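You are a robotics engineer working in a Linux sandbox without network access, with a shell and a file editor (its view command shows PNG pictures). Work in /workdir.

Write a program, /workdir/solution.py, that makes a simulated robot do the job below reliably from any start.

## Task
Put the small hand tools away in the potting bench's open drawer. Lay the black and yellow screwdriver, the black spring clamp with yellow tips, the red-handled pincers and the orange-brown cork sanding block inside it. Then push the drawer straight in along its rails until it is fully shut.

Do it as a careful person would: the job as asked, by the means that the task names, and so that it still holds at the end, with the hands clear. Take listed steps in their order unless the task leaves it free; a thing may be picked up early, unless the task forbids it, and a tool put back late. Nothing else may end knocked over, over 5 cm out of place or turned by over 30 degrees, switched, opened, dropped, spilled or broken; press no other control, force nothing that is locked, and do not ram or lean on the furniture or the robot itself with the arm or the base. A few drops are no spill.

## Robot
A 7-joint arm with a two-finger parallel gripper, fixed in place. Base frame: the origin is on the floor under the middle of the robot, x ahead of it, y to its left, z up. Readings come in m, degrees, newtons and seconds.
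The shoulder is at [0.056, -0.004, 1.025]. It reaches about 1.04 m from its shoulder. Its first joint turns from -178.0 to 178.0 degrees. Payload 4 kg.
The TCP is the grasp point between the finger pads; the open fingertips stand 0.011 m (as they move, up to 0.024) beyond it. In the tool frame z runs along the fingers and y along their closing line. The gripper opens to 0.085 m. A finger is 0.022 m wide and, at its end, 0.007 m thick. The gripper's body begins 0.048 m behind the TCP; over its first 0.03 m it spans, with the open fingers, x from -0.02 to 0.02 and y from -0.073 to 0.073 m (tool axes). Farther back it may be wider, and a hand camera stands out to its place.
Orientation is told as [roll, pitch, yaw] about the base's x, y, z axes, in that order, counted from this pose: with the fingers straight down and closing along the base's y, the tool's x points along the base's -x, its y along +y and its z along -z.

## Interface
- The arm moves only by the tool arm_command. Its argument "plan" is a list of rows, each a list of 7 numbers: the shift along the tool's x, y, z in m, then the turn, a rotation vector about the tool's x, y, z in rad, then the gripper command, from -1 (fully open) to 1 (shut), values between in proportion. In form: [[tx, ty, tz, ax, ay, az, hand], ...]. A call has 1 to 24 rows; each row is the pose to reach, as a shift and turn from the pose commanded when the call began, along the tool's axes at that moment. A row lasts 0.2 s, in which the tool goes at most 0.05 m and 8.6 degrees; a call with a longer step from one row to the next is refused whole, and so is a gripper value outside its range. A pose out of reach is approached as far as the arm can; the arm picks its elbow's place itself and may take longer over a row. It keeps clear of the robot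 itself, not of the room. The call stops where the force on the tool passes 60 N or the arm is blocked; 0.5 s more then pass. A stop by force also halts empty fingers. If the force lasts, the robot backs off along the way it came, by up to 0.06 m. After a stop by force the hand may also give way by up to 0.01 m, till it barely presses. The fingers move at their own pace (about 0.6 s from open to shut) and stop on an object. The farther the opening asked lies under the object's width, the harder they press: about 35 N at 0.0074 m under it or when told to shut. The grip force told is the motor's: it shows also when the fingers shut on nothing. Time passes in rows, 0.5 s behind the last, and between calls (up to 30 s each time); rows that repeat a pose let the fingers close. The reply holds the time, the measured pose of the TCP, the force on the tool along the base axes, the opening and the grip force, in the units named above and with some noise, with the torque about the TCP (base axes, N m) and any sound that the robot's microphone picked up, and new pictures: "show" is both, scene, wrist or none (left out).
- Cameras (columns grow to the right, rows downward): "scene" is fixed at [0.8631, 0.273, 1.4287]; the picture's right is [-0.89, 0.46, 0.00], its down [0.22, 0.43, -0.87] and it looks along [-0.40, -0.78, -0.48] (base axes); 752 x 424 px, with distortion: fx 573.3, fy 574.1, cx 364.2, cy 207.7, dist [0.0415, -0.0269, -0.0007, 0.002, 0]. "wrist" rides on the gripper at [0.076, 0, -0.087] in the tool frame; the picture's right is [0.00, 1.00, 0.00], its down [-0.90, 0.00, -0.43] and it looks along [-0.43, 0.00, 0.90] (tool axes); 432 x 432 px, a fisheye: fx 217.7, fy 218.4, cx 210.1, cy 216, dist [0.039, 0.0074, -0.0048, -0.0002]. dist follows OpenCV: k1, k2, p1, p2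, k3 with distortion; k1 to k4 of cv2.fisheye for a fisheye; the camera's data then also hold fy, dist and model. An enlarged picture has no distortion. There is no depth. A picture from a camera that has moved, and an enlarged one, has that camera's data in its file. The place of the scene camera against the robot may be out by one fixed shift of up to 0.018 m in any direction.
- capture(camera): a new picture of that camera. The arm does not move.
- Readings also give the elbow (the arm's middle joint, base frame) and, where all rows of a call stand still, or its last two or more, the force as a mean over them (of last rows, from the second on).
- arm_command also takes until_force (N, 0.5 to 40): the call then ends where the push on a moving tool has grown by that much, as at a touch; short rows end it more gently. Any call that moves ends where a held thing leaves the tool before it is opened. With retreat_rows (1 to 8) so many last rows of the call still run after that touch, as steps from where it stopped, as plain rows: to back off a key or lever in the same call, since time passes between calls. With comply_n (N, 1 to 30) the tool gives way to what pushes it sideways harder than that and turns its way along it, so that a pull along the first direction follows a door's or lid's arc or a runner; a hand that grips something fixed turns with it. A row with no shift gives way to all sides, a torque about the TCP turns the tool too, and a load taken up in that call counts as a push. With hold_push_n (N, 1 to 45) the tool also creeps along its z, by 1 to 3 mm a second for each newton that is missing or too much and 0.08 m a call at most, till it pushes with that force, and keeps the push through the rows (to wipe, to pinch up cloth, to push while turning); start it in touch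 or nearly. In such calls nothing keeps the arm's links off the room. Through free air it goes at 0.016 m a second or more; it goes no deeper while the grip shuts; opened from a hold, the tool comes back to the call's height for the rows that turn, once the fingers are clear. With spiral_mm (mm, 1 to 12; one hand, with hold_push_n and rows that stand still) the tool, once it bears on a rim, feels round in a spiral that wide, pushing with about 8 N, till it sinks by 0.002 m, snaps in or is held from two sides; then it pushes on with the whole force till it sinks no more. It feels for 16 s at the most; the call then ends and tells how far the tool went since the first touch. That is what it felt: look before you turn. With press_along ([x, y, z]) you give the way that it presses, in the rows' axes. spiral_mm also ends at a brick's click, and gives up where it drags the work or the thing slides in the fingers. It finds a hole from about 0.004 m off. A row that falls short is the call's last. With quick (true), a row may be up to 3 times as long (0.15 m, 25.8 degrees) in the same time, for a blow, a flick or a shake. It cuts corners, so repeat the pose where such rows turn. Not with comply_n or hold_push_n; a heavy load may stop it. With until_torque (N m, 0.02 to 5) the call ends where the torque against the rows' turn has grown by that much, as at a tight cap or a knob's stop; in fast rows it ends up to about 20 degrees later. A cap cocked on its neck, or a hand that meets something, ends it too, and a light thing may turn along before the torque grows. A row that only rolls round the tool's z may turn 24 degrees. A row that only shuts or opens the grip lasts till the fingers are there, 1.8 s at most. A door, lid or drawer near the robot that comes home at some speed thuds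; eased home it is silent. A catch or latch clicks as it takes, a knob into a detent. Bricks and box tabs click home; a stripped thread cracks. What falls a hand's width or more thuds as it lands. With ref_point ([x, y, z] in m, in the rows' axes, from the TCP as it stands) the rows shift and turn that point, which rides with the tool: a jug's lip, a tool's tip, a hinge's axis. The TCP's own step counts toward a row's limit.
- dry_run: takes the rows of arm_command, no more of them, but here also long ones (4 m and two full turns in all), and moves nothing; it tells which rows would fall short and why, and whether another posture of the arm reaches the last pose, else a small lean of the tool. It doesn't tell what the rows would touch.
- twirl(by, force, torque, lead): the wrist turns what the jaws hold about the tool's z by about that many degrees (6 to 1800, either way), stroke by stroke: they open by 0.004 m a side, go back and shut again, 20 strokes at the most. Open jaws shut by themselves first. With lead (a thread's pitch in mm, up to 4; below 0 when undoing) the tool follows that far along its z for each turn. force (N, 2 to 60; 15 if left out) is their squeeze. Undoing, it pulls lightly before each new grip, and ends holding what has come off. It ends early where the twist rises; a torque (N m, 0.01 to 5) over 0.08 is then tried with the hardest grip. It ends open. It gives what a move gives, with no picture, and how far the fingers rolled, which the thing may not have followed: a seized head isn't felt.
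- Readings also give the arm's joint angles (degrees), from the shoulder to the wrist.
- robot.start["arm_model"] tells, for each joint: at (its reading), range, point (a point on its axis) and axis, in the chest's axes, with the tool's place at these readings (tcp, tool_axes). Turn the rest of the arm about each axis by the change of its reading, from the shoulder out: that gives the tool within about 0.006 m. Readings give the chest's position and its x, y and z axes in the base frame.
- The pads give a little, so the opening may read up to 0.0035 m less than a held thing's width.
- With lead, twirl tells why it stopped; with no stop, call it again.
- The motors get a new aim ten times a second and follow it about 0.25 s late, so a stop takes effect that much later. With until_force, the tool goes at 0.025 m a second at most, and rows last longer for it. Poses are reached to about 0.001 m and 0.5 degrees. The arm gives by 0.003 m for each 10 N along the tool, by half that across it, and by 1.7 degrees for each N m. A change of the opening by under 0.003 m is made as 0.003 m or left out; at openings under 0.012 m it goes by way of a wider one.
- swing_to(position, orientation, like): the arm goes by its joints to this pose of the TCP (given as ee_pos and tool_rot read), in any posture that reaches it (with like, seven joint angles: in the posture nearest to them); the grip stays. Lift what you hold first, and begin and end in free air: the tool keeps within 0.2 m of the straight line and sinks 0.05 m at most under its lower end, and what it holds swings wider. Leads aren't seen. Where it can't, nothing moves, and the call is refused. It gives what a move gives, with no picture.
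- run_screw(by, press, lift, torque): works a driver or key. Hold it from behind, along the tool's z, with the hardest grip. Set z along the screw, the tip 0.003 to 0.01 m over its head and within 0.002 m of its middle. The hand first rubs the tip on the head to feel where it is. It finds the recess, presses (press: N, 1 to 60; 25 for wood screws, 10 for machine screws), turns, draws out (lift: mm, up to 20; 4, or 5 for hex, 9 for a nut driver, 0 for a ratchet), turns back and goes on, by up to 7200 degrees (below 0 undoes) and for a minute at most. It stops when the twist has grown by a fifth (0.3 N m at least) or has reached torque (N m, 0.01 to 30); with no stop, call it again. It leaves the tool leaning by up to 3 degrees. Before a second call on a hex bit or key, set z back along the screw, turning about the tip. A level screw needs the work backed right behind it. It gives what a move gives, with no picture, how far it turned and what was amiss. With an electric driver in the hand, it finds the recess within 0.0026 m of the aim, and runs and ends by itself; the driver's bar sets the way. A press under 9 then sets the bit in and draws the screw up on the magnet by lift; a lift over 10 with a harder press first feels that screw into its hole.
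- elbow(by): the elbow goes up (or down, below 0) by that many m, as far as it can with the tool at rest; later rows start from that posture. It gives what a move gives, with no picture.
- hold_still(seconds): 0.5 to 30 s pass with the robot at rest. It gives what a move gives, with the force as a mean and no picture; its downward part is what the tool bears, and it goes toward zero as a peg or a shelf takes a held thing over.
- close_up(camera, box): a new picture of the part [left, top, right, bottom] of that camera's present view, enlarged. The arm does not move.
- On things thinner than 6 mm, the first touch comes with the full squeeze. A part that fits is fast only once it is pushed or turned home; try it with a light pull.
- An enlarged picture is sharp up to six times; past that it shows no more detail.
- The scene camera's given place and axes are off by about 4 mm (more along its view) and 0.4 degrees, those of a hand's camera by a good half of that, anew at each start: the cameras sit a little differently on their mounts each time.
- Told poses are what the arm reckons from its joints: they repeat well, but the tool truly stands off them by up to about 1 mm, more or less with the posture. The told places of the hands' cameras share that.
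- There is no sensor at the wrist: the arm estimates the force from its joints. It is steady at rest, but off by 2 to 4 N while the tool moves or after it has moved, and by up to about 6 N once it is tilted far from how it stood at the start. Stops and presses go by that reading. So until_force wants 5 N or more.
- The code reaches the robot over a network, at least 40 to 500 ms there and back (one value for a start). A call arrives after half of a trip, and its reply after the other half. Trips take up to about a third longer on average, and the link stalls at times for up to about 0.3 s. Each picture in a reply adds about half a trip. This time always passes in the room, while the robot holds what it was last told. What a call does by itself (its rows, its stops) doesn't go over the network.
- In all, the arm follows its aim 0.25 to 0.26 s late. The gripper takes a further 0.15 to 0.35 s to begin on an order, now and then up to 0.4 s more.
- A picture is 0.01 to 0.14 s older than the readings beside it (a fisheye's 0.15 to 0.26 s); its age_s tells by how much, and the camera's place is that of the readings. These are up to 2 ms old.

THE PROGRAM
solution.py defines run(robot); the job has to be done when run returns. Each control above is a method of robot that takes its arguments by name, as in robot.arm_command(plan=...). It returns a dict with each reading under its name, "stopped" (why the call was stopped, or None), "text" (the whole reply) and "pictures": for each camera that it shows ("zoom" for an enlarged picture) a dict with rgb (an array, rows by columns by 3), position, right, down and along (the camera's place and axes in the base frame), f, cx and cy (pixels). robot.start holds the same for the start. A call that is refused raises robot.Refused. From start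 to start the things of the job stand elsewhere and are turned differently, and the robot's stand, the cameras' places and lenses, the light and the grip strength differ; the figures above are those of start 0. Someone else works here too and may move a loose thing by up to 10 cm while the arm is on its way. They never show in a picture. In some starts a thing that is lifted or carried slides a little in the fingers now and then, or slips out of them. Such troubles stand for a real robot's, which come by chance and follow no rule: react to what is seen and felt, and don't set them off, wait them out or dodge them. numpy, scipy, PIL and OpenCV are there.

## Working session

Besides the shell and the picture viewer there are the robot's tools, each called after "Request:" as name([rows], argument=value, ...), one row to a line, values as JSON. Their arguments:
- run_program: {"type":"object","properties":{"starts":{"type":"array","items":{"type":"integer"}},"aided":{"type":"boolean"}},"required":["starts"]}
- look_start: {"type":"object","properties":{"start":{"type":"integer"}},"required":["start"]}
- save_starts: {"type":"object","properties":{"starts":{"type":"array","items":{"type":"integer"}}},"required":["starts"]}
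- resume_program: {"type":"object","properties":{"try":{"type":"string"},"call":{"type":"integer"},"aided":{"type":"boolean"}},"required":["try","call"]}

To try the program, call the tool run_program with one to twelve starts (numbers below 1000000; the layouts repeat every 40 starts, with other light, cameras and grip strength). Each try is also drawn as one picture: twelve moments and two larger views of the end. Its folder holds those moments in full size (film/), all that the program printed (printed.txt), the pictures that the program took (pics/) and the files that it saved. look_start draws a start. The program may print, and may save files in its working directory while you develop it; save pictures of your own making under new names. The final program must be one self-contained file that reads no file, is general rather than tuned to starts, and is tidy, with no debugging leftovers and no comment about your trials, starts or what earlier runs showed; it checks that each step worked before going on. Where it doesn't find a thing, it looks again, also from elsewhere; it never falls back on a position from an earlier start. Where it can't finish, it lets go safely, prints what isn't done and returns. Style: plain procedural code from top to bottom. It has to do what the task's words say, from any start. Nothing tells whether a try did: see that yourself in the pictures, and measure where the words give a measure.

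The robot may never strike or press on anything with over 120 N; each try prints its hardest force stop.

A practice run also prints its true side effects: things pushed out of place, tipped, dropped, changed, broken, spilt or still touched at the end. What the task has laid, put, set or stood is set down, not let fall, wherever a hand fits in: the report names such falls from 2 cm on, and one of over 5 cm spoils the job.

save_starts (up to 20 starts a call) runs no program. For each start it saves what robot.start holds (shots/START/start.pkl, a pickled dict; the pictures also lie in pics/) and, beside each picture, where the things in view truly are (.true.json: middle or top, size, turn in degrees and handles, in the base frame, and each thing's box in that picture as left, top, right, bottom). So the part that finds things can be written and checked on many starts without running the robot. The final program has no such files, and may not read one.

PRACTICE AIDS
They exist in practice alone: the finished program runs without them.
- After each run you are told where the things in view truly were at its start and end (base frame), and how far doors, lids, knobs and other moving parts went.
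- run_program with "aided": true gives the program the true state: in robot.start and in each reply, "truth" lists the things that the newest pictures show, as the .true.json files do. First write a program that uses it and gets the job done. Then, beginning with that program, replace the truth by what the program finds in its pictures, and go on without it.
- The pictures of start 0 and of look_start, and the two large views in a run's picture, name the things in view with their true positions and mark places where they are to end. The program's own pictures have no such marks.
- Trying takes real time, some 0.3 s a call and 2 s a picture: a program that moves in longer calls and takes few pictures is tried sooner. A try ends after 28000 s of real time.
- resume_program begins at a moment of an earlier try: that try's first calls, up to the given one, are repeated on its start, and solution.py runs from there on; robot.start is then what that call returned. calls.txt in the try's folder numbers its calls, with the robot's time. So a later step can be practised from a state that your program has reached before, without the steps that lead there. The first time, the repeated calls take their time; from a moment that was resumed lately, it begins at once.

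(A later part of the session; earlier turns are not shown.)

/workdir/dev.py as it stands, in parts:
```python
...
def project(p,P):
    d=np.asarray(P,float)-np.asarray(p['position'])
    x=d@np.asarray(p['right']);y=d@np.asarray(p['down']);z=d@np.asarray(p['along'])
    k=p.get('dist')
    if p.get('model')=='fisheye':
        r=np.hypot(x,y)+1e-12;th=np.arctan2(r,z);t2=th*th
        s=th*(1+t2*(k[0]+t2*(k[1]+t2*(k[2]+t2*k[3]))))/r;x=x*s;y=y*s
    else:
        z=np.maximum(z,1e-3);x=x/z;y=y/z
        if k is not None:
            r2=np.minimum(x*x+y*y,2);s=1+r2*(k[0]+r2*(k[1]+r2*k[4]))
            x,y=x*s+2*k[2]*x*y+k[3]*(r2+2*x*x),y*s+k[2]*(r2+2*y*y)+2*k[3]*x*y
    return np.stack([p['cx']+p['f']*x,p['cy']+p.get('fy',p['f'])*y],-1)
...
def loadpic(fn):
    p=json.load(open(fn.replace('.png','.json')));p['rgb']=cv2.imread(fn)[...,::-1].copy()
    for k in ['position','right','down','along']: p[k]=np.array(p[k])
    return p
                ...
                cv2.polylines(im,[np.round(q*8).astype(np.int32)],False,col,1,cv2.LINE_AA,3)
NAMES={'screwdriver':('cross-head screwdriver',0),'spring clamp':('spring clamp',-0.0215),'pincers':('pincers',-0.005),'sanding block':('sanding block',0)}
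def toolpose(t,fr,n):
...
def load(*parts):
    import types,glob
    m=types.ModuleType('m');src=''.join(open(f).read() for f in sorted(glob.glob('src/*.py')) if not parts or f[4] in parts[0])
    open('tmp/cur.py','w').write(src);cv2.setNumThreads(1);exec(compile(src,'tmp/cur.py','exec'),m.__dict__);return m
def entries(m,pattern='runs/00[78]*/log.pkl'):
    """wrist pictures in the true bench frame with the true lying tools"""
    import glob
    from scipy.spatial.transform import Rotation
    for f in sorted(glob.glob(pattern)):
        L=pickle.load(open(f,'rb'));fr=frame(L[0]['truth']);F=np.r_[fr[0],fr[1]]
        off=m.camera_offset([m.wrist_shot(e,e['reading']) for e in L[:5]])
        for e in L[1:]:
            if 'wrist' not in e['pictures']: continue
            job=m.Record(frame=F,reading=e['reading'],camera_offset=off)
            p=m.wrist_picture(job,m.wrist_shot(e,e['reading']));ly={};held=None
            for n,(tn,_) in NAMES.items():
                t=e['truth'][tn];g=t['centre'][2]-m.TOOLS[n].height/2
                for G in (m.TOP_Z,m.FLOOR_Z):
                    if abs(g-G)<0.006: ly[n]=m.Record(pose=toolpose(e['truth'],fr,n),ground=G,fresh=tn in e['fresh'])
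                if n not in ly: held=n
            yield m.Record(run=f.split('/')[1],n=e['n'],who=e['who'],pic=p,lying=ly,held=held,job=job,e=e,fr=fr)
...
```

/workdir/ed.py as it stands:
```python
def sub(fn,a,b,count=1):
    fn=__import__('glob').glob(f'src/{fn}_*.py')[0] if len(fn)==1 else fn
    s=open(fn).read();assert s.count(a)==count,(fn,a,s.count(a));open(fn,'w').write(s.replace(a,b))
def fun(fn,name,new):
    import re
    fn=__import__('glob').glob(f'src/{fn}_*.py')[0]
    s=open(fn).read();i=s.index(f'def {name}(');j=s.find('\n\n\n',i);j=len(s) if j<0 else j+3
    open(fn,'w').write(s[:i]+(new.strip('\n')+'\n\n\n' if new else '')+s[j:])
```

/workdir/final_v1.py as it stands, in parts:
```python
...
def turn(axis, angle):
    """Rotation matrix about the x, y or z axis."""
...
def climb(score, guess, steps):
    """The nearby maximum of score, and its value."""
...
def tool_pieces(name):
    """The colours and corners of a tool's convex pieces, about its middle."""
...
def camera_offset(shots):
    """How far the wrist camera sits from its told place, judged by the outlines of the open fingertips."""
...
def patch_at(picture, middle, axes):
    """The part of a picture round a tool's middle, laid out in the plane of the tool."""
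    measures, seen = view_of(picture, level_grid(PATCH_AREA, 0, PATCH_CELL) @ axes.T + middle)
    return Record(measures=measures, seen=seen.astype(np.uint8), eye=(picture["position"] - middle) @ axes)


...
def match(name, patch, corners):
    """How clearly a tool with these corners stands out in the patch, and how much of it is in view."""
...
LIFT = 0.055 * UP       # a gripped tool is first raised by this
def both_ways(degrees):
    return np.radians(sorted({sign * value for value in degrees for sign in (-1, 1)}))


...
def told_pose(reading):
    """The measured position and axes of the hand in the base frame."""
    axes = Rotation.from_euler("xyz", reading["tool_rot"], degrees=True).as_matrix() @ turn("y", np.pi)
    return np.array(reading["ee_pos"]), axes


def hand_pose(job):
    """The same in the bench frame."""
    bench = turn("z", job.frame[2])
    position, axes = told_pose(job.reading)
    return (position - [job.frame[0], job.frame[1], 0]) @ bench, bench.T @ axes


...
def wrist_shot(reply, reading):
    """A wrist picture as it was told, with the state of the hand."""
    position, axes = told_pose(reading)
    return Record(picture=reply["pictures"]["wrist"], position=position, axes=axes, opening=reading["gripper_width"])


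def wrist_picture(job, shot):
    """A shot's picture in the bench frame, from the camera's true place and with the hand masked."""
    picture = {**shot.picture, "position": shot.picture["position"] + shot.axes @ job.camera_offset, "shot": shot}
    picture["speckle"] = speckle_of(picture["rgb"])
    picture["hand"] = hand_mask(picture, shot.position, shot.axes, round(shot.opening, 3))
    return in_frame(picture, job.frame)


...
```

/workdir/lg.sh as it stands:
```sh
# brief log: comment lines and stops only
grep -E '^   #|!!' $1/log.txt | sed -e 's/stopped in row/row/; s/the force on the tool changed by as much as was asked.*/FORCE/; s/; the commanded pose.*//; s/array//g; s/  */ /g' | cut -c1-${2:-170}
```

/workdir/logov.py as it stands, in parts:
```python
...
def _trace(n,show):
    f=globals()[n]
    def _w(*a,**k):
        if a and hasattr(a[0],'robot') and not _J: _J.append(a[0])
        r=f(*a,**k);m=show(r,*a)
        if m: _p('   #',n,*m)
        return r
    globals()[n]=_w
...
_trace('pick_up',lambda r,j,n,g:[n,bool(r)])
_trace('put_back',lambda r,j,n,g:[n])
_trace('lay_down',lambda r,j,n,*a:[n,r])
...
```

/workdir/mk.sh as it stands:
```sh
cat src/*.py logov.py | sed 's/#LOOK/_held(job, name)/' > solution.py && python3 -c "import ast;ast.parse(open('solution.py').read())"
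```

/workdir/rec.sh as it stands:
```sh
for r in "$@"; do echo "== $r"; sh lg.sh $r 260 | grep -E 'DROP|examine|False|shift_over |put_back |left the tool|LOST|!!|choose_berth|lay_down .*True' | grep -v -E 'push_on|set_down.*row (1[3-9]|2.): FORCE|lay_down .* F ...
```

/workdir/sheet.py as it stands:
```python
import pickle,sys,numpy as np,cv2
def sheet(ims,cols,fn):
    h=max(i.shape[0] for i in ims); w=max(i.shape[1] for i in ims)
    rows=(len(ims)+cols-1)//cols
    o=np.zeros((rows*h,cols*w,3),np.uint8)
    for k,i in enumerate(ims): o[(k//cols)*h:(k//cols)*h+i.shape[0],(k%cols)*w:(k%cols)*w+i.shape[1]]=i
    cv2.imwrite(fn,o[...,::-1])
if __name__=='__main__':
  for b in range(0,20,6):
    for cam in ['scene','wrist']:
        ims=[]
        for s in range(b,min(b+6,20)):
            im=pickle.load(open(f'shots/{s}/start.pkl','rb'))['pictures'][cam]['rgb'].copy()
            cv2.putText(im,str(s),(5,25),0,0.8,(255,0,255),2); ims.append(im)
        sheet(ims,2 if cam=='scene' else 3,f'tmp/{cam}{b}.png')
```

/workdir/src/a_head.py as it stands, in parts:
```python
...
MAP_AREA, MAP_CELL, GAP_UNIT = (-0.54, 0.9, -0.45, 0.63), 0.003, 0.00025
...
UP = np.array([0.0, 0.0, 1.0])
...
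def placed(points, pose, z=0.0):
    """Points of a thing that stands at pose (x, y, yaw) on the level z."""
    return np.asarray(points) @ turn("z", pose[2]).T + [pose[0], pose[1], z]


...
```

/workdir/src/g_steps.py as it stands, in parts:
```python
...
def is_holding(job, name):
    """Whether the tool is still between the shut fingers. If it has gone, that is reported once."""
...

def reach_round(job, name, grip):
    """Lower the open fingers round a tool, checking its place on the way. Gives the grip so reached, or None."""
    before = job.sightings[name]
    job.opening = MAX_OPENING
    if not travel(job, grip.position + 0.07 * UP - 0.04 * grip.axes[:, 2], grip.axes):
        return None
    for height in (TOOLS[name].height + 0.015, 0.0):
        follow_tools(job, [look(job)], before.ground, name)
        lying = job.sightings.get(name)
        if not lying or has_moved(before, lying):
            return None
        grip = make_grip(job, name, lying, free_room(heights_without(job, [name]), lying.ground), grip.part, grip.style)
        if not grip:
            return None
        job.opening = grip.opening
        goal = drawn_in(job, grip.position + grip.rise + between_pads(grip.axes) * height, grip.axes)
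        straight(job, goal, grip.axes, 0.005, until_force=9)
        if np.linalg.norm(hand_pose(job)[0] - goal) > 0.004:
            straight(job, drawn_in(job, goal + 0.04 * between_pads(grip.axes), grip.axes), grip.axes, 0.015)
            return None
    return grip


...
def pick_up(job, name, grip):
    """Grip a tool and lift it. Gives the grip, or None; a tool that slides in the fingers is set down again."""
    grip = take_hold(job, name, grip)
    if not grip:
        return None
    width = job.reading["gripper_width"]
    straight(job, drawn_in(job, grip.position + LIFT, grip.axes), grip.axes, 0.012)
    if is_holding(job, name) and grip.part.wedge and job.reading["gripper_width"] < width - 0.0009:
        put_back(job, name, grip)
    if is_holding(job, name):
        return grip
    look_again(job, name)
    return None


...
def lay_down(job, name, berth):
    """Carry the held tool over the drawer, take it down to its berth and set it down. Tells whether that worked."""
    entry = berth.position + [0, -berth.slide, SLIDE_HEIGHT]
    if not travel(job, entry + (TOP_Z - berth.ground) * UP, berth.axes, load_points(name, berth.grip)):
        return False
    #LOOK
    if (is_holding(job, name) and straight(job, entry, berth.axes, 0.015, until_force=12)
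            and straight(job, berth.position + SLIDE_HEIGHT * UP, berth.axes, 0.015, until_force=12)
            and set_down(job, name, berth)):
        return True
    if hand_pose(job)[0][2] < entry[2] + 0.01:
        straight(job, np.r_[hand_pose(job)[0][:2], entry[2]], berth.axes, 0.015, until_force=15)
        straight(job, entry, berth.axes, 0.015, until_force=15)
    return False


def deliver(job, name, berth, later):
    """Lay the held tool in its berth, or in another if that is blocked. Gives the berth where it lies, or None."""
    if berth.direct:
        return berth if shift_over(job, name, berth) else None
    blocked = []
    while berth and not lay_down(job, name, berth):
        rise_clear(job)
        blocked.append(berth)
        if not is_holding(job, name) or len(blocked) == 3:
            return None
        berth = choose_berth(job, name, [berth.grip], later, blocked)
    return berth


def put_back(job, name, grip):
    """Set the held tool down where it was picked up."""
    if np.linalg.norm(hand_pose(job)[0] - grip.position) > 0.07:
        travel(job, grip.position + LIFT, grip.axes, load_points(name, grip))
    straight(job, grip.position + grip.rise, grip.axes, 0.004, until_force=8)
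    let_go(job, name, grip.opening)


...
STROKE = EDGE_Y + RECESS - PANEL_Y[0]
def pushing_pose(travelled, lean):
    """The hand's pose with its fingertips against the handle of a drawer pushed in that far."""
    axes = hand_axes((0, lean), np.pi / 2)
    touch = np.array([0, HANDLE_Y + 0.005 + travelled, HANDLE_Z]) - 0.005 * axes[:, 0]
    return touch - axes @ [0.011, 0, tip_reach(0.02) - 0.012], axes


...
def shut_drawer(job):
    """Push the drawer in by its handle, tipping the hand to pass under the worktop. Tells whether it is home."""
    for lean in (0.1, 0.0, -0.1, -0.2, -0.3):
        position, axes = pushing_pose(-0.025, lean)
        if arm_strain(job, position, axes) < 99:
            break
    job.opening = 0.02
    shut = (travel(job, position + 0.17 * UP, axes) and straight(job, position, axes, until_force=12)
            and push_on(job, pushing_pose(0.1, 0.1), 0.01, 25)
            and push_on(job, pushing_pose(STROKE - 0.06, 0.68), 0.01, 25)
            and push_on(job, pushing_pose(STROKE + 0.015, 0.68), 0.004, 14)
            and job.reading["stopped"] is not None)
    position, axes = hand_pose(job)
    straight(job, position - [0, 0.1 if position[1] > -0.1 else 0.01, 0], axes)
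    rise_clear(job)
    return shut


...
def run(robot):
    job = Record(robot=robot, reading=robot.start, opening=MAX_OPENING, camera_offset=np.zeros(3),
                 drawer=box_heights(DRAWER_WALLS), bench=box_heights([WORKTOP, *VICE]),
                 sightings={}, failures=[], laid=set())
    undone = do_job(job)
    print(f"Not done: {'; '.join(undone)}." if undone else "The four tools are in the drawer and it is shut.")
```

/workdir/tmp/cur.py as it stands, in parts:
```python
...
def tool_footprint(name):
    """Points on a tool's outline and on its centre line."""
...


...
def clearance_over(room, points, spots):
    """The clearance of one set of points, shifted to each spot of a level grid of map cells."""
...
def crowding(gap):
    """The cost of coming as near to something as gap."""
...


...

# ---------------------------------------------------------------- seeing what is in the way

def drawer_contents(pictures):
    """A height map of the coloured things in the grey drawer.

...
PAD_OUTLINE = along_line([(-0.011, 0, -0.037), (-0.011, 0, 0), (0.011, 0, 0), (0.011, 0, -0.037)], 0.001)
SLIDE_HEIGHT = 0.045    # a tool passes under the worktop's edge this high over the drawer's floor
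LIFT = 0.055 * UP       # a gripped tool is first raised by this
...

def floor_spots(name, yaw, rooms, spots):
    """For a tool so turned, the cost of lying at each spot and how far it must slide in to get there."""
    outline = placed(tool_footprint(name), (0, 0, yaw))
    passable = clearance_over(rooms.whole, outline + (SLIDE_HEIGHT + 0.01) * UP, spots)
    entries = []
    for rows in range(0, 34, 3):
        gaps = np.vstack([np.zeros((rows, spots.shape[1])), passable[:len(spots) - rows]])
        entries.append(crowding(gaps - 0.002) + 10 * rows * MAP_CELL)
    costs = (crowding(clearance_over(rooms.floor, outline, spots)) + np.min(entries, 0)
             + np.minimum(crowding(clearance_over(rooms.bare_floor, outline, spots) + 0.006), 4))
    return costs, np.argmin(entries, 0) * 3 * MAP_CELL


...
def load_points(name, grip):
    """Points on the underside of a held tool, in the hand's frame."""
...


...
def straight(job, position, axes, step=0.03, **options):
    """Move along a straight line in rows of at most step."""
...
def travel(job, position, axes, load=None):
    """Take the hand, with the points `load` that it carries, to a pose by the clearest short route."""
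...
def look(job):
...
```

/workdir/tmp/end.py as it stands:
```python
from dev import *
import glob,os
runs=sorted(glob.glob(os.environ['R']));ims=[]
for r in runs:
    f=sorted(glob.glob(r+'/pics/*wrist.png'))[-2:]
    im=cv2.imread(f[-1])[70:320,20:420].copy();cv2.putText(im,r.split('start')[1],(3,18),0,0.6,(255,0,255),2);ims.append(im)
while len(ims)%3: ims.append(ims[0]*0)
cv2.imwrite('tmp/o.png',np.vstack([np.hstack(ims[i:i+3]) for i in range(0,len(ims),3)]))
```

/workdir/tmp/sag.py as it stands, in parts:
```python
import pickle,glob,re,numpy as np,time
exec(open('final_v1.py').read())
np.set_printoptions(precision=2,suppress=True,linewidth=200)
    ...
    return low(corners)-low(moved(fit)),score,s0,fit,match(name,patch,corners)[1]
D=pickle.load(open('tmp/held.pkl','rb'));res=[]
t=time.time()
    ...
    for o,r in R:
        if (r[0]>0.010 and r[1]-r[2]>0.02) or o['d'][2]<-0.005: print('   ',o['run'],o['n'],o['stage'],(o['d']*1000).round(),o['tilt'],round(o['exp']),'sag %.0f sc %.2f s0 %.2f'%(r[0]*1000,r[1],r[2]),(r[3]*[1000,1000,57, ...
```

```bash
cd /workdir && cat > tmp/sag2.py <<'EOF'
import pickle,glob,re,numpy as np,time
from dev import loadpic
exec(open('final_v1.py').read())
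np.set_printoptions(precision=2,suppress=True,linewidth=200)
def sag_of(name, picture, position, axes, hold):
    tool_axes = axes @ hold[1].T
    patch = patch_at(picture, position - tool_axes @ hold[0], tool_axes)
    corners = tool_pieces(name)[1]
    def moved(t): return (corners - hold[0]) @ turn("y", t[3]).T + hold[0] + t[:3]
    def likeness(t): return match(name, patch, moved(t))[0]
    trials=[np.array([0,0,-s,w]) for s in (0,0.008,0.016,0.024) for w in both_ways((0,12,25,42,60))]
    t0=max(trials,key=likeness)
    fit,score=climb(likeness,t0,(0.004,0.002,0.004,0.1))
    f0,s0=climb(lambda t:likeness([*t,0,0]),np.zeros(2),(0.004,0.002))
    return corners[...,2].min()-moved(fit)[...,2].min(),score,s0,fit,match(name,patch,corners)[1]
fr=np.array([0.662,0.079,-np.pi/2]);hold=None
for run,r in (('031',dict(ee_pos=[0.7065,0.2154,0.9602],tool_rot=[-0.1,29.8,-153.1],gripper_width=0.062)),('030',dict(ee_pos=[0.638,-0.1511,0.8014],tool_rot=[-9.3,29.5,155.2],gripper_width=0.062))):
    job=Record(frame=fr,reading=r)
    pic=loadpic(sorted(glob.glob(f'runs/{run}_start35/pics/*wrist.png'))[-1])
    shots=[]
    P,A=told_pose(r);C=np.c_[pic['right'],pic['down'],pic['along']];rel=C.T@A;relp=C.T@(P-pic['position'])
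    for f in sorted(glob.glob('runs/029_start35/pics/*wrist.png'))[2:6]:
        q=loadpic(f);C=np.c_[q['right'],q['down'],q['along']];shots.append(Record(picture=q,axes=C@rel,position=q['position']+C@relp))
    job.camera_offset=camera_offset(shots);print(job.camera_offset*1000)
    p,a=hand_pose(job)
    if hold is None:
        R=turn('z',np.radians(-153)-fr[2]);mid=(np.array([0.737,0.232,0.895])-[*fr[:2],0])@turn('z',fr[2]);hold=((p-LIFT-mid)@R,R.T@a);print(hold[0]*1000)
    r=sag_of('sanding block',wrist_picture(job,wrist_shot({'pictures':{'wrist':pic}},r)),p,a,hold);print(r[:3],r[3]*[1000,1000,1000,57],r[4])
for o in pickle.load(open('tmp/held.pkl','rb')):
    if o['p'][2]<0.88 or abs(o['d'][2])>0.1: continue
    o['pic']['speckle']=o['pic']['speckle'].astype(np.float32)
    r=sag_of(o['name'],o['pic'],o['p'],o['a'],o['hold'])
    if r[0]>0.018 and r[1]-r[2]>0.06 and r[1]>0.55: print('   ',o['name'][:5],o['run'],o['n'],o['stage'],(o['d']*1000).round(),o['tilt'],round(o['exp']),'sag %.0f sc %.2f s0 %.2f'%(r[0]*1000,r[1],r[2]),(r[3]*[1000,1000,1000,57]).round(),'%.2f'%r[4])
EOF
python3 - < tmp/sag2.py; for f in runs/02[0-6]*/log.txt; do grep -B4 'lay_down .* False' $f | grep '!!' | sed -E "s|^|$(echo $f | cut -d/ -f2) |; s/<stow[^[]*//; s/ w [0-9. ]*\[[-0-9 ]*\]//; s/the force on the tool changed.*/FORCE/; s/  */ /g" | cut -c1-170; done
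```

```text
[ 0.83 -0.05 -1.23]
[34.71  0.94 10.2 ]
(np.float64(0.0372701766535073), np.float64(0.8749607701602596), np.float64(0.5971508229230736)) [ -2.45   1.14 -31.46  -3.73] 0.6121212121212121
[ 1.03  0.41 -1.26]
(np.float64(0.03676632772961025), np.float64(0.7799628653269763), np.float64(0.6638722866316679)) [ -5.84   1.91 -22.81  -9.11] 0.2160919540229885
    sandi 021_start15 102 lay_down [-2. -1. -3.] 9 8 sag 19 sc 0.86 s0 0.80 [  1.  -2. -16.  10.] 0.62
    sprin 021_start19 51 stow [-1.  0.  0.] 1 0 sag 84 sc 0.59 s0 0.49 [ -1.  -3. -27. -37.] 0.42
    sandi 023_start41 99 lay_down [-22.  -0. -42.] 58 8 sag 96 sc 0.85 s0 0.42 [  4.   1. -32.  58.] 0.64
    sandi 023_start41 103 lay_down [-22.  -1. -45.] 63 16 sag 91 sc 0.80 s0 0.43 [  8.   1. -25.  65.] 0.64
    sandi 023_start41 107 lay_down [-23.  -1. -45.] 62 16 sag 91 sc 0.82 s0 0.40 [  8.  -0. -25.  65.] 0.64
    sandi 023_start41 132 lay_down [-1. -0. -0.] 180 0 sag 58 sc 0.60 s0 0.47 [ -6.  -2. -38.  47.] 0.48
    sprin 023_start42 43 lay_down [-6. -0. -5.] 13 7 sag 29 sc 0.59 s0 0.46 [ -9.   0.  -6. -15.] 0.38
    sandi 026_start60 92 stow [ -2.  -0. -11.] 11 0 sag 28 sc 0.81 s0 0.72 [ -6.   0. -11. -15.] 0.35
    sandi 026_start60 104 lay_down [ -2.  -1. -15.] 17 8 sag 29 sc 0.61 s0 0.51 [ -3.  -0.  -0. -26.] 0.35
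020_start14 75 230.6 travel<lay_down:pincers[ 26.9 10.9 983.7] F [1.6, -0.2, 0.9] !! stopped in row 4: the held thing left the tool; the commanded pose is now the measure
021_start15 106 350.8 straight<lay_down:sanding block[225.5 -23.2 770. ] F [0.1, -1.5, 1.0] !! stopped in row 14: FORCE
021_start15 115 379.0 straight<lay_down:sanding block[-20. -20.6 770.6] F [1.9, -1.6, 1.4] !! stopped in row 15: FORCE
021_start19 28 105.7 travel<lay_down:screwdriver[-32.7 21.7 997.3] F [0.6, 0.4, -0.3] !! out of reach, approached as far as the arm can: row 7 (row 7: joint 6 at its end 
021_start19 87 261.1 straight<lay_down:pincers[-47.6 -29.6 774.3] F [0.1, -1.0, -2.4] !! stopped in row 12: FORCE
022_start16 30 113.3 travel<lay_down:screwdriver[ 33.9 -9.7 963.2] F [-0.7, 0.0, -0.9] !! stopped in row 8: the held thing left the tool; the commanded pose is now the me
022_start16 127 390.0 straight<lay_down:sanding block[ -38.4 -130.8 790.6] F [-2.2, 0.1, 2.2] !! stopped in row 7: FORCE
023_start41 100 338.8 straight<lay_down:sanding block[235.8 -92.8 838. ] F [-1.6, -1.2, 1.9] !! stopped in row 10: FORCE
023_start41 104 351.1 straight<lay_down:sanding block[ -15.8 -102.8 843.2] F [-1.2, -1.6, 2.6] !! stopped in row 10: FORCE
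023_start41 108 361.9 straight<lay_down:sanding block[209.4 -98.2 875.3] F [-2.3, -2.0, 3.6] !! stopped in row 7: FORCE
023_start42 65 201.8 travel<lay_down:pincers[118.4 8.3 952.9] F [2.1, -1.6, 0.5] !! stopped in row 9: the held thing left the tool; the commanded pose is now the measured
023_start44 59 220.1 straight<lay_down:spring clamp[-137.7 -115.3 931.2] F [0.6, -1.5, -0.1] !! stops so far: 1 stopped in row 3: the arm was blocked (arm near the robot'
023_start60 71 262.0 travel<lay_down:pincers[180.1 23.7 953.4] F [-0.1, -0.7, 0.0] !! heard: thud stopped in row 10: the held thing left the tool; the commanded pose is n
024_start102 22 80.7 straight<lay_down:screwdriver[ 50.2 -145. 888.6] F [-0.2, 0.4, 1.3] !! heard: thud
024_start102 89 237.2 travel<lay_down:pincers[ 63.9 -79.6 946.8] F [0.3, -0.1, 0.4] !! heard: thud
024_start104 75 223.8 travel<lay_down:spring clamp[-94.5 -83. 953.5] F [1.9, 3.1, -0.5] !! heard: thud
024_start105 20 80.2 travel<lay_down:screwdriver[ 51.9 -146.5 962. ] F [0.1, -0.4, -0.5] !! heard: thud, thud
024_start105 48 144.7 straight<lay_down:spring clamp[ -53.7 -115.2 905.1] F [0.4, -1.5, 1.1] !! heard: thud
024_start82 22 81.8 straight<lay_down:screwdriver[ 60.9 -150.2 886.5] F [0.8, -2.3, -1.3] !! heard: thud
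024_start85 20 78.9 travel<lay_down:screwdriver[ 77.6 -150. 964.9] F [-0.1, 0.9, 0.5] !! heard: thud, thud
024_start85 119 309.3 travel<lay_down:sanding block[-22.6 32.5 954.9] F [0.4, 0.8, 1.1] !! heard: thud
024_start88 25 110.6 travel<lay_down:screwdriver[-17.9 22. 959.7] F [-0.9, 1.3, -0.3] !! heard: thud
024_start93 22 85.5 straight<lay_down:screwdriver[ 61.4 -124.3 881.6] F [1.3, 0.2, -2.3] !! heard: thud
024_start93 89 245.3 straight<lay_down:pincers[-164.1 -89.9 888.3] F [0.9, -0.2, -1.5] !! heard: thud
024_start93 116 307.6 travel<lay_down:sanding block[ 226.3 -105.5 955. ] F [1.4, 1.2, -0.2] !! heard: thud
024_start96 41 160.9 travel<lay_down:screwdriver[ 59.4 -135.1 961.8] F [-1.8, 1.6, 0.2] !! heard: thud
025_start104 138 447.0 straight<lay_down:pincers<deliver:pincers [ 76.9 -90.9 864.9] F [0.4, 3.3, 1.3] !! heard: thud
025_start105 47 169.3 straight<lay_down:spring clamp<deliver:spring clamp [ -22.3 -118.2 911.7] F [-1.0, -0.1, 1.2] !! heard: thud
025_start105 104 338.3 travel<lay_down:pincers<deliver:pincers [146.1 -5.5 951.5] F [-0.4, -0.1, -0.3] !! stopped in row 1: the held thing left the tool; the commanded po
025_start105 178 551.2 straight<lay_down:sanding block<deliver:sanding block [-118.7 -79.4 866.5] F [-0.2, -0.7, -0.8] !! heard: thud
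025_start82 22 84.1 straight<lay_down:screwdriver<deliver:screwdriver [ 60.9 -149.6 900.2] F [1.1, -1.9, -1.0] !! heard: thud
025_start82 161 456.4 travel<lay_down:sanding block<deliver:sanding block [235.8 -81.9 958.3] F [-0.1, -1.1, 2.7] !! heard: thud
025_start85 113 368.4 travel<lay_down:pincers<deliver:pincers [ 95.6 -77.3 948.8] F [-0.5, 0.0, 0.9] !! heard: thud
025_start85 161 501.6 travel<lay_down:sanding block<deliver:sanding block [-133.5 -40.6 991.4] F [-1.0, -0.1, 0.7] !! heard: thud
025_start93 20 82.4 travel<lay_down:screwdriver<deliver:screwdriver [ 10.8 5. 957.8] F [0.5, 0.1, -1.0] !! heard: thud
025_start93 116 372.2 travel<lay_down:pincers<deliver:pincers [ 57.8 16.2 952.9] F [2.0, 1.5, -1.6] !! heard: thud
025_start93 188 584.8 travel<lay_down:sanding block<deliver:sanding block [171. -29.4 955.6] F [0.0, -0.8, -1.2] !! heard: thud
026_start42 50 185.4 travel<lay_down:spring clamp<deliver:spring clamp [154.1 80.4 957. ] F [0.9, -0.5, -0.1] !! stopped in row 6: the held thing left the tool; the comma
026_start60 99 350.4 straight<set_down:sanding block<lay_down:sanding block [-175.8 -36.5 777.5] F [0.9, -0.1, 3.5] !! stopped in row 11: FORCE
```

```bash
cd /workdir && python3 - <<'EOF'
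from ed import *
sub('d', '''

# ---------------------------------------------------------------- seeing what is in the way
''', '''

def has_sagged(name, picture, position, axes, hold):
    """Whether a tool clearly hangs lower in a hand at this pose than its hold tells, having slid or swung."""
    tool_axes = axes @ hold[1].T
    patch = patch_at(picture, position - tool_axes @ hold[0], tool_axes)
    corners = tool_pieces(name)[1]

    def moved(change):
        return (corners - hold[0]) @ turn("y", change[3]).T + hold[0] + change[:3]

    def likeness(change):
        return match(name, patch, moved(change))[0]

    changes = itertools.product([0], [0], (0, -0.008, -0.016, -0.024), both_ways((0, 12, 25, 42, 60)))
    change, score = climb(likeness, np.array(max(changes, key=likeness)), (0.004, 0.002, 0.004, 0.1))
    _, score_in_place = climb(lambda shift: likeness([*shift, 0, 0]), np.zeros(2), (0.004, 0.002))
    return score > max(0.72, score_in_place + 0.08) and moved(change)[..., 2].min() < corners[..., 2].min() - 0.02


# ---------------------------------------------------------------- seeing what is in the way
''')
sub('e', "SLIDE_HEIGHT = 0.045    #", "SLIDE_HEIGHT = 0.05     #")
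fun('e', 'floor_spots', '''def floor_spots(name, yaw, rooms, spots):
    """For a tool so turned, the cost of lying at each spot and how far it must slide in to get there."""
    outline = placed(tool_footprint(name), (0, 0, yaw))
    gaps = clearance_over(rooms.floor, outline, spots)
    gaps_above = clearance_over(rooms.whole, outline + (SLIDE_HEIGHT + 0.005) * UP, spots)
    descents = crowding(gaps_above - 0.002) + 2 * (gaps < 0.003)
    entries = [np.vstack([np.full((rows, spots.shape[1]), 99), descents[:len(spots) - rows]]) + 10 * rows * MAP_CELL
               for rows in range(0, 34, 3)]
    costs = (crowding(gaps) + np.min(entries, 0)
             + np.minimum(crowding(clearance_over(rooms.bare_floor, outline, spots) + 0.006), 4))
    return costs, np.argmin(entries, 0) * 3 * MAP_CELL
''')
sub('g', '''def reach_round(job, name, grip):''', '''def hangs_low(job, name, grip):
    """Whether the held tool has slid so far in the fingers that it is worth gripping anew."""
    return job.regrips.count(name) < 4 and has_sagged(name, look(job), *hand_pose(job), grip.hold)


def reach_round(job, name, grip):''')
sub('g', '''    if is_holding(job, name) and grip.part.wedge and job.reading["gripper_width"] < width - 0.0009:
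''', '''    creeping = grip.part.wedge and job.reading["gripper_width"] < width - 0.0009
    if is_holding(job, name) and (creeping or hangs_low(job, name, grip)):
''')
sub('g', '''    #LOOK
    if (is_holding(job, name) and straight(job, entry, berth.axes, 0.015, until_force=12)
''', '''    #LOOK
    if not is_holding(job, name) or hangs_low(job, name, berth.grip):
        return False
    if (straight(job, entry, berth.axes, 0.015, until_force=12)
''')
sub('g', "if not is_holding(job, name) or len(blocked) == 3:", "if not is_holding(job, name) or len(blocked) == 3 or hangs_low(job, name, berth.grip):")
sub('g', '''    """Set the held tool down where it was picked up."""
    if np.linalg.norm(hand_pose(job)[0] - grip.position) > 0.07:
        travel(job, grip.position + LIFT, grip.axes, load_points(name, grip))
''', '''    """Set the held tool down where it was picked up."""
    print(f"The {name} is set back to be gripped anew.")
    job.regrips.append(name)
    if np.linalg.norm(hand_pose(job)[0] - grip.position) > 0.07:
        travel(job, grip.position + 1.5 * LIFT, grip.axes, load_points(name, grip))
''')
sub('g', "pushing_pose(STROKE + 0.015, 0.68)", "pushing_pose(STROKE + 0.023, 0.68)")
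sub('g', "sightings={}, failures=[], laid=set())", "sightings={}, failures=[], regrips=[], laid=set())")
s=open('logov.py').read()
s=s.replace("_trace('put_back'","_trace('has_sagged',lambda r,n,*a:r and [n,'SAG'])\n_trace('put_back'",1)
open('logov.py','w').write(s)
EOF
sh mk.sh && awk 'length>120' src/*.py
```

```text
(no output)
```

Request:
run_program(starts=[35,37,41,60,75,77,68,71], aided=true)

```text
start 35: the program ran to its end; ended at 412 s after 139 calls; force stops 0; side effects: none; picture: runs/033_start35/film.png
truly, at the start (base frame, m): cross-head screwdriver middle [0.8, 0.1, 0.893], turned 0.0 degrees; left potting bench drawer inside top [0.662, 0.079, 0.727], turned -90.0 degrees; spring clamp middle [0.833, 0.027, 0.892], turned 170.0 degrees; pincers middle [0.701, -0.315, 0.887], turned 83.0 degrees; sanding block middle [0.737, 0.232, 0.895], turned -153.0 degrees; left potting bench drawer middle [0.565, 0.079, 0.759], slid to 0.3 (shut 0.0, open 0.385)
truly, at the end (base frame, m): left potting bench drawer middle [0.865, 0.079, 0.759], slid to 0.0 (shut 0.0, open 0.385); vice screw bar middle [0.608, 0.37, 0.926], turned to 0.0 degrees (shut 0.0, open 200.0); vice jaw middle [0.683, 0.37, 0.95], slid to 0.0 (shut 0.0, open 0.08)
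truly, parts that move: left potting bench drawer slides from 0 (shut) to 385 (open) mm: 300 at the start, -0 to 300 on the way, 0 at the end; vice screw bar turns from 0 (shut) to 200 (open) degrees: 0 at the start, 0 to 0 on the way, 0 at the end; vice jaw slides from 0 (shut) to 80 (open) mm: 0 at the start, 0 to 0 on the way, 0 at the end; pincers handle turns from 0 (shut) to 35 (open) degrees: 0 at the start, 0 to 0 on the way, 0 at the end; right potting bench drawer slides from 0 (shut) to 385 (open) mm: 0 at the start, 0 to 0 on the way, 0 at the end
The sanding block is set back to be gripped anew.
The four tools are in the drawer and it is shut.

start 37: the program ran to its end; ended at 386 s after 109 calls; force stops 0; side effects: none; picture: runs/033_start37/film.png
truly, at the start (base frame, m): cross-head screwdriver middle [0.859, 0.012, 0.893], turned -52.0 degrees; left potting bench drawer inside top [0.662, 0.079, 0.727], turned -90.0 degrees; spring clamp middle [0.736, -0.029, 0.892], turned -85.0 degrees; pincers middle [0.833, -0.169, 0.887], turned 7.0 degrees; sanding block middle [0.85, 0.181, 0.895], turned -158.0 degrees; left potting bench drawer middle [0.565, 0.079, 0.759], slid to 0.3 (shut 0.0, open 0.385)
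truly, at the end (base frame, m): left potting bench drawer middle [0.865, 0.079, 0.759], slid to 0.0 (shut 0.0, open 0.385); vice screw bar middle [0.608, 0.37, 0.926], turned to 0.0 degrees (shut 0.0, open 200.0); vice jaw middle [0.683, 0.37, 0.95], slid to 0.0 (shut 0.0, open 0.08)
truly, parts that move: left potting bench drawer slides from 0 (shut) to 385 (open) mm: 300 at the start, -0 to 300 on the way, 0 at the end; vice screw bar turns from 0 (shut) to 200 (open) degrees: 0 at the start, 0 to 0 on the way, 0 at the end; vice jaw slides from 0 (shut) to 80 (open) mm: 0 at the start, 0 to 0 on the way, 0 at the end; pincers handle turns from 0 (shut) to 35 (open) degrees: 0 at the start, 0 to 0 on the way, 0 at the end; right potting bench drawer slides from 0 (shut) to 385 (open) mm: 0 at the start, 0 to 0 on the way, 0 at the end
The four tools are in the drawer and it is shut.

start 41: the program ran to its end; ended at 380 s after 109 calls; force stops 0; side effects: none; picture: runs/033_start41/film.png
truly, at the start (base frame, m): cross-head screwdriver middle [0.832, 0.064, 0.893], turned 177.0 degrees; left potting bench drawer inside top [0.712, 0.079, 0.727], turned -90.0 degrees; spring clamp middle [0.867, -0.046, 0.892], turned 148.0 degrees; pincers middle [0.798, -0.215, 0.887], turned 16.0 degrees; sanding block middle [0.83, 0.192, 0.895], turned 34.0 degrees; left potting bench drawer middle [0.615, 0.079, 0.759], slid to 0.3 (shut 0.0, open 0.385); vice screw bar middle [0.658, 0.37, 0.926], turned to 0.0 degrees (shut 0.0, open 200.0); vice jaw middle [0.733, 0.37, 0.95], slid to 0.0 (shut 0.0, open 0.08)
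truly, at the end (base frame, m): left potting bench drawer middle [0.915, 0.079, 0.759], slid to 0.0 (shut 0.0, open 0.385); vice screw bar middle [0.658, 0.37, 0.926], turned to 0.0 degrees (shut 0.0, open 200.0); vice jaw middle [0.733, 0.37, 0.95], slid to 0.0 (shut 0.0, open 0.08)
truly, parts that move: left potting bench drawer slides from 0 (shut) to 385 (open) mm: 300 at the start, -0 to 300 on the way, 0 at the end; vice screw bar turns from 0 (shut) to 200 (open) degrees: 0 at the start, 0 to 0 on the way, 0 at the end; vice jaw slides from 0 (shut) to 80 (open) mm: 0 at the start, 0 to 0 on the way, 0 at the end; pincers handle turns from 0 (shut) to 35 (open) degrees: 0 at the start, 0 to 0 on the way, 0 at the end; right potting bench drawer slides from 0 (shut) to 385 (open) mm: 0 at the start, 0 to 0 on the way, 0 at the end
The four tools are in the drawer and it is shut.

start 60: the program ran to its end; ended at 445 s after 118 calls; force stops 0; side effects: none; picture: runs/033_start60/film.png
truly, at the start (base frame, m): cross-head screwdriver middle [0.566, 0.454, 0.893], turned 33.0 degrees; left potting bench drawer inside top [0.483, 0.382, 0.727], turned -45.0 degrees; spring clamp middle [0.677, 0.338, 0.892], turned 92.0 degrees; pincers middle [0.8, 0.197, 0.887], turned -113.0 degrees; sanding block middle [0.465, 0.501, 0.895], turned 32.0 degrees; left potting bench drawer middle [0.414, 0.314, 0.759], slid to 0.3 (shut 0.0, open 0.385); vice screw bar middle [0.239, 0.55, 0.926], turned to 0.0 degrees (shut 0.0, open 200.0); vice jaw middle [0.292, 0.603, 0.95], slid to 0.0 (shut 0.0, open 0.08); folding rule middle [0.308, 0.377, 0.744], turned -45.0 degrees
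truly, at the end (base frame, m): left potting bench drawer middle [0.627, 0.526, 0.759], slid to 0.0 (shut 0.0, open 0.385); vice screw bar middle [0.239, 0.55, 0.926], turned to 0.0 degrees (shut 0.0, open 200.0); vice jaw middle [0.292, 0.603, 0.95], slid to 0.0 (shut 0.0, open 0.08)
truly, parts that move: left potting bench drawer slides from 0 (shut) to 385 (open) mm: 300 at the start, -0 to 300 on the way, 0 at the end; vice screw bar turns from 0 (shut) to 200 (open) degrees: 0 at the start, 0 to 0 on the way, 0 at the end; vice jaw slides from 0 (shut) to 80 (open) mm: 0 at the start, 0 to 0 on the way, 0 at the end; pincers handle turns from 0 (shut) to 35 (open) degrees: 0 at the start, 0 to 0 on the way, 0 at the end; right potting bench drawer slides from 0 (shut) to 385 (open) mm: 0 at the start, 0 to 0 on the way, 0 at the end
The four tools are in the drawer and it is shut.

start 75: the program ran to its end; ended at 386 s after 124 calls; force stops 0; side effects: none; picture: runs/033_start75/film.png
truly, at the start (base frame, m): cross-head screwdriver middle [0.8, 0.1, 0.893], turned 0.0 degrees; left potting bench drawer inside top [0.662, 0.079, 0.727], turned -90.0 degrees; spring clamp middle [0.833, 0.027, 0.892], turned 170.0 degrees; pincers middle [0.701, -0.315, 0.887], turned 83.0 degrees; sanding block middle [0.737, 0.232, 0.895], turned -153.0 degrees; left potting bench drawer middle [0.565, 0.079, 0.759], slid to 0.3 (shut 0.0, open 0.385); pincers handle middle [0.715, -0.323, 0.887], turned to 0.0 degrees (shut 0.0, open 35.0); masking tape middle [0.554, -0.091, 0.739], turned -90.0 degrees
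truly, at the end (base frame, m): left potting bench drawer middle [0.865, 0.079, 0.759], slid to 0.0 (shut 0.0, open 0.385); vice screw bar middle [0.608, 0.37, 0.926], turned to 0.0 degrees (shut 0.0, open 200.0); vice jaw middle [0.683, 0.37, 0.95], slid to 0.0 (shut 0.0, open 0.08)
truly, parts that move: left potting bench drawer slides from 0 (shut) to 385 (open) mm: 300 at the start, -0 to 300 on the way, 0 at the end; pincers handle turns from 0 (shut) to 35 (open) degrees: 0 at the start, 0 to 0 on the way, 0 at the end; vice screw bar turns from 0 (shut) to 200 (open) degrees: 0 at the start, 0 to 0 on the way, 0 at the end; vice jaw slides from 0 (shut) to 80 (open) mm: 0 at the start, 0 to 0 on the way, 0 at the end; right potting bench drawer slides from 0 (shut) to 385 (open) mm: 0 at the start, 0 to 0 on the way, 0 at the end
The four tools are in the drawer and it is shut.

start 77: the program ran to its end; ended at 390 s after 109 calls; force stops 0; side effects: none; picture: runs/033_start77/film.png
truly, at the start (base frame, m): cross-head screwdriver middle [0.859, 0.012, 0.893], turned -52.0 degrees; left potting bench drawer inside top [0.662, 0.079, 0.727], turned -90.0 degrees; spring clamp middle [0.736, -0.029, 0.892], turned -85.0 degrees; pincers middle [0.833, -0.169, 0.887], turned 7.0 degrees; sanding block middle [0.85, 0.181, 0.895], turned -158.0 degrees; left potting bench drawer middle [0.565, 0.079, 0.759], slid to 0.3 (shut 0.0, open 0.385); masking tape middle [0.554, -0.091, 0.739], turned -90.0 degrees; folding rule middle [0.534, 0.199, 0.744], turned -90.0 degrees; vice screw bar middle [0.608, 0.37, 0.926], turned to 0.0 degrees (shut 0.0, open 200.0); pencil middle [0.604, 0.179, 0.731], turned -90.0 degrees
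truly, at the end (base frame, m): left potting bench drawer middle [0.865, 0.079, 0.759], slid to 0.0 (shut 0.0, open 0.385); vice screw bar middle [0.608, 0.37, 0.926], turned to 0.0 degrees (shut 0.0, open 200.0); vice jaw middle [0.683, 0.37, 0.95], slid to 0.0 (shut 0.0, open 0.08)
truly, parts that move: left potting bench drawer slides from 0 (shut) to 385 (open) mm: 300 at the start, -0 to 300 on the way, 0 at the end; vice screw bar turns from 0 (shut) to 200 (open) degrees: 0 at the start, 0 to 0 on the way, 0 at the end; vice jaw slides from 0 (shut) to 80 (open) mm: 0 at the start, 0 to 0 on the way, 0 at the end; pincers handle turns from 0 (shut) to 35 (open) degrees: 0 at the start, 0 to 0 on the way, 0 at the end; right potting bench drawer slides from 0 (shut) to 385 (open) mm: 0 at the start, 0 to 0 on the way, 0 at the end
The four tools are in the drawer and it is shut.

start 68: the program ran to its end; ended at 363 s after 114 calls; force stops 0; side effects: none; picture: runs/033_start68/film.png
truly, at the start (base frame, m): cross-head screwdriver middle [0.414, 0.6, 0.893], turned 163.0 degrees; left potting bench drawer inside top [0.342, 0.524, 0.727], turned -45.0 degrees; spring clamp middle [0.61, 0.543, 0.892], turned 179.0 degrees; pincers middle [0.731, 0.203, 0.887], turned 148.0 degrees; sanding block middle [0.318, 0.7, 0.895], turned 45.0 degrees; left potting bench drawer middle [0.273, 0.455, 0.759], slid to 0.3 (shut 0.0, open 0.385); masking tape middle [0.385, 0.327, 0.739], turned -45.0 degrees; folding rule middle [0.166, 0.518, 0.744], turned -45.0 degrees; vice screw bar middle [0.098, 0.691, 0.926], turned to 0.0 degrees (shut 0.0, open 200.0); pencil middle [0.23, 0.554, 0.731], turned -45.0 degrees; vice jaw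 middle [0.15, 0.744, 0.95], slid to 0.0 (shut 0.0, open 0.08)
truly, at the end (base frame, m): left potting bench drawer middle [0.485, 0.667, 0.759], slid to 0.0 (shut 0.0, open 0.385); vice screw bar middle [0.098, 0.691, 0.926], turned to 0.0 degrees (shut 0.0, open 200.0); vice jaw middle [0.15, 0.744, 0.95], slid to 0.0 (shut 0.0, open 0.08)
truly, parts that move: left potting bench drawer slides from 0 (shut) to 385 (open) mm: 300 at the start, -0 to 300 on the way, 0 at the end; vice screw bar turns from 0 (shut) to 200 (open) degrees: 0 at the start, 0 to 0 on the way, 0 at the end; vice jaw slides from 0 (shut) to 80 (open) mm: 0 at the start, 0 to 0 on the way, 0 at the end; pincers handle turns from 0 (shut) to 35 (open) degrees: 0 at the start, 0 to 0 on the way, -0 at the end; right potting bench drawer slides from 0 (shut) to 385 (open) mm: 0 at the start, 0 to 0 on the way, 0 at the end
The four tools are in the drawer and it is shut.

start 71: the program ran to its end; ended at 439 s after 125 calls; force stops 0; side effects: none; picture: runs/033_start71/film.png
truly, at the start (base frame, m): cross-head screwdriver middle [0.597, 0.64, 0.893], turned 27.0 degrees; left potting bench drawer inside top [0.483, 0.524, 0.727], turned -45.0 degrees; spring clamp middle [0.636, 0.568, 0.892], turned 45.0 degrees; pincers middle [0.671, 0.412, 0.887], turned 174.0 degrees; sanding block middle [0.49, 0.726, 0.895], turned -30.0 degrees; left potting bench drawer middle [0.414, 0.455, 0.759], slid to 0.3 (shut 0.0, open 0.385); vice screw bar middle [0.239, 0.691, 0.926], turned to 0.0 degrees (shut 0.0, open 200.0)
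truly, at the end (base frame, m): left potting bench drawer middle [0.627, 0.667, 0.759], slid to 0.0 (shut 0.0, open 0.385); vice screw bar middle [0.239, 0.691, 0.926], turned to 0.0 degrees (shut 0.0, open 200.0); vice jaw middle [0.292, 0.744, 0.95], slid to 0.0 (shut 0.0, open 0.08)
truly, parts that move: left potting bench drawer slides from 0 (shut) to 385 (open) mm: 300 at the start, -0 to 300 on the way, 0 at the end; vice screw bar turns from 0 (shut) to 200 (open) degrees: 0 at the start, 0 to 0 on the way, 0 at the end; pincers handle turns from 0 (shut) to 35 (open) degrees: 0 at the start, 0 to 0 on the way, 0 at the end; vice jaw slides from 0 (shut) to 80 (open) mm: 0 at the start, 0 to 0 on the way, 0 at the end
The four tools are in the drawer and it is shut.
```

```bash
cd /workdir; sh rec.sh runs/033* | grep -v '^cb'; grep -B7 -A12 SAG runs/033_start35/log.txt | sed -E 's/  */ /g; s/<stow_next//' | cut -c1-150; grep -h push_on runs/033*/log.txt | awk 'NR%3==0' | sed -E 's/  */ /g'| cut -c1-170;  R='runs/033*' python3 - < tmp/end.py
```

```text
== runs/033_start35
lay_down screwdriver True
lay_down clamp True
lay_down pincers True
104 314.3 straight [-137.4 43.3 924.3] F [-2.1 0.6 1.2] w 0.062 41.9 !! row 12: FORCE
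put_back block
pick_up block False
lay_down block True
== runs/033_start37
lay_down screwdriver True
lay_down clamp True
lay_down pincers True
lay_down block True
== runs/033_start41
lay_down screwdriver True
lay_down clamp True
lay_down pincers True
lay_down block True
== runs/033_start60
lay_down screwdriver True
lay_down clamp True
lay_down pincers True
lay_down block True
== runs/033_start68
lay_down screwdriver True
lay_down clamp True
lay_down pincers True
pick_up block False
lay_down block True
== runs/033_start71
pick_up screwdriver False
lay_down screwdriver True
lay_down clamp True
lay_down pincers True
lay_down block True
== runs/033_start75
lay_down screwdriver True
lay_down clamp True
lay_down pincers True
lay_down block True
== runs/033_start77
lay_down screwdriver True
lay_down clamp True
lay_down pincers True
lay_down block True
96 299.9 travel<reach_round:sanding block<take_hold:sanding block [-128.1 19.8 1005.1] F [-2.4, 0.6, -1.1] w 0.0852 0.0 [ 17 26 3 94 -23 22 30]
 # follow_tools [sand [-155. 76.5 116.9] T 0.88/1.00 err[-1.9 -0.1 -0.3]]
98 304.1 straight<reach_round:sanding block<take_hold:sanding block [-138.8 43.7 949.4] F [-2.5, 1.8, 1.1] w 0.0852 0.1 [ 15 34 0 93 -28 16 35]
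 # follow_tools [sand [-154.1 74.9 117.1] T 0.87/1.00 err[-0.1 -0. -0.1]]
100 307.5 straight<reach_round:sanding block<take_hold:sanding block [-137.4 42.3 904.9] F [-0.5, 2.0, 1.6] w 0.0852 0.0 [ 11 38 -6 96 -28 8 39]
101 309.4 set_opening<take_hold:sanding block<pick_up:sanding block [-137.5 42.3 905. ] F [-0.5, 2.2, 1.2] w 0.062 41.6 [ 11 38 -6 96 -28 8 39]
102 311.0 straight<pick_up:sanding block<stow:sanding block [-137.5 42.4 960. ] F [-1.1, 2.1, -0.8] w 0.062 41.9 [ 15 33 0 92 -26 17 35]
 # has_sagged sanding block SAG
104 314.3 straight<put_back:sanding block<pick_up:sanding block [-137.4 43.3 924.3] F [-2.1, 0.6, 1.2] w 0.062 41.9 [ 11 36 -6 96 -27 10 38] !! stoppe
105 315.4 set_opening<let_go:sanding block<put_back:sanding block [-137.8 42.4 924.2] F [-1.5, 0.9, 1.2] w 0.0848 0.0 [ 12 36 -4 95 -27 11 37]
106 317.6 straight<let_go:sanding block<put_back:sanding block [-137.6 42.2 953.2] F [-1.8, 1.3, 0.1] w 0.0848 0.1 [ 14 33 -1 93 -26 16 35]
 # put_back sanding block
107 318.5 straight<rise_clear<look_again:sanding block [-138.3 41.7 968.2] F [-2.1, 0.1, 1.5] w 0.0848 0.2 [ 16 32 1 92 -25 19 33]
108 319.5 travel<look_again:sanding block<pick_up:sanding block [-121.6 7.5 1014. ] F [-0.6, 2.2, -0.4] w 0.0848 0.2 [ 16 25 3 94 -23 25 31]
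 # follow_tools [sand [-154.3 77.2 116.8] T 0.88/1.00 err[0. 0.9 0.6]]
 # pick_up sanding block False
 # choose_berth sanding block (array([210., 21., 90.]), 'g0.727 slide 0.081 cost 13.4 grip 3.1 w62', array([ 0. , 40.003, -42. , 0. , 22. ]), array([-
110 325.9 travel<reach_round:sanding block<take_hold:sanding block [-127. 23.5 1005.2] F [-1.5, 2.1, -0.4] w 0.0848 0.1 [ 16 27 2 92 -24 24 31]
 # follow_tools [sand [-154.9 81.1 116.4] T 0.90/1.00 err[-3.8 2.1 0.2]]
112 329.8 straight<reach_round:sanding block<take_hold:sanding block [-139.5 48.6 948.9] F [-2.2, 1.0, 1.9] w 0.0848 0.0 [ 15 34 0 92 -25 17 33]
137 407.8 straight<push_on<shut_drawer [ -0.3 15.2 774.6] F [-2.8, 2.8, -3.7] w 0.02 0.0 [ 20 48 14 110 7 -15 -22] !! heard: click stopped in row 20: the force on the too
107 380.9 straight<push_on<shut_drawer [ -3.1 15.9 773.5] F [-0.9, 1.5, 0.7] w 0.02 0.4 [ 5 48 -8 109 -36 -19 30] !! heard: click stopped in row 20: the force on the tool
107 374.6 straight<push_on<shut_drawer [ 1. 16.3 773.2] F [-3.2, 0.1, 0.6] w 0.0198 0.0 [ 14 51 7 100 -13 -8 2] !! heard: click stopped in row 20: the force on the tool c
116 439.6 straight<push_on<shut_drawer [ -0.5 18.1 772.4] F [0.0, -0.5, 2.3] w 0.0198 0.3 [ 47 46 9 117 21 -22 -20] !! heard: click stopped in row 21: the force on the to
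112 356.2 straight<push_on<shut_drawer [ -0.1 14.4 775.2] F [-3.8, -1.3, -3.9] w 0.0204 0.0 [ 89 51 30 112 16 -14 -48] !! heard: click stopped in row 19: the force on the
123 435.4 straight<push_on<shut_drawer [ 0.6 13. 775.9] F [-1.8, -0.9, 0.5] w 0.02 0.3 [ 56 52 3 98 -29 -8 20] !! heard: click stopped in row 18: the force on the tool ch
122 382.4 straight<push_on<shut_drawer [ 1.3 16.2 774.3] F [-0.9, 0.3, -4.6] w 0.02 0.0 [ 17 48 9 110 -5 -16 -8] !! heard: click stopped in row 20: the force on the tool 
107 386.0 straight<push_on<shut_drawer [ -0.1 15.7 775.2] F [-2.7, 1.5, -3.0] w 0.02 0.6 [ 37 54 40 112 45 -26 -71] !! heard: click stopped in row 19: the force on the to
```

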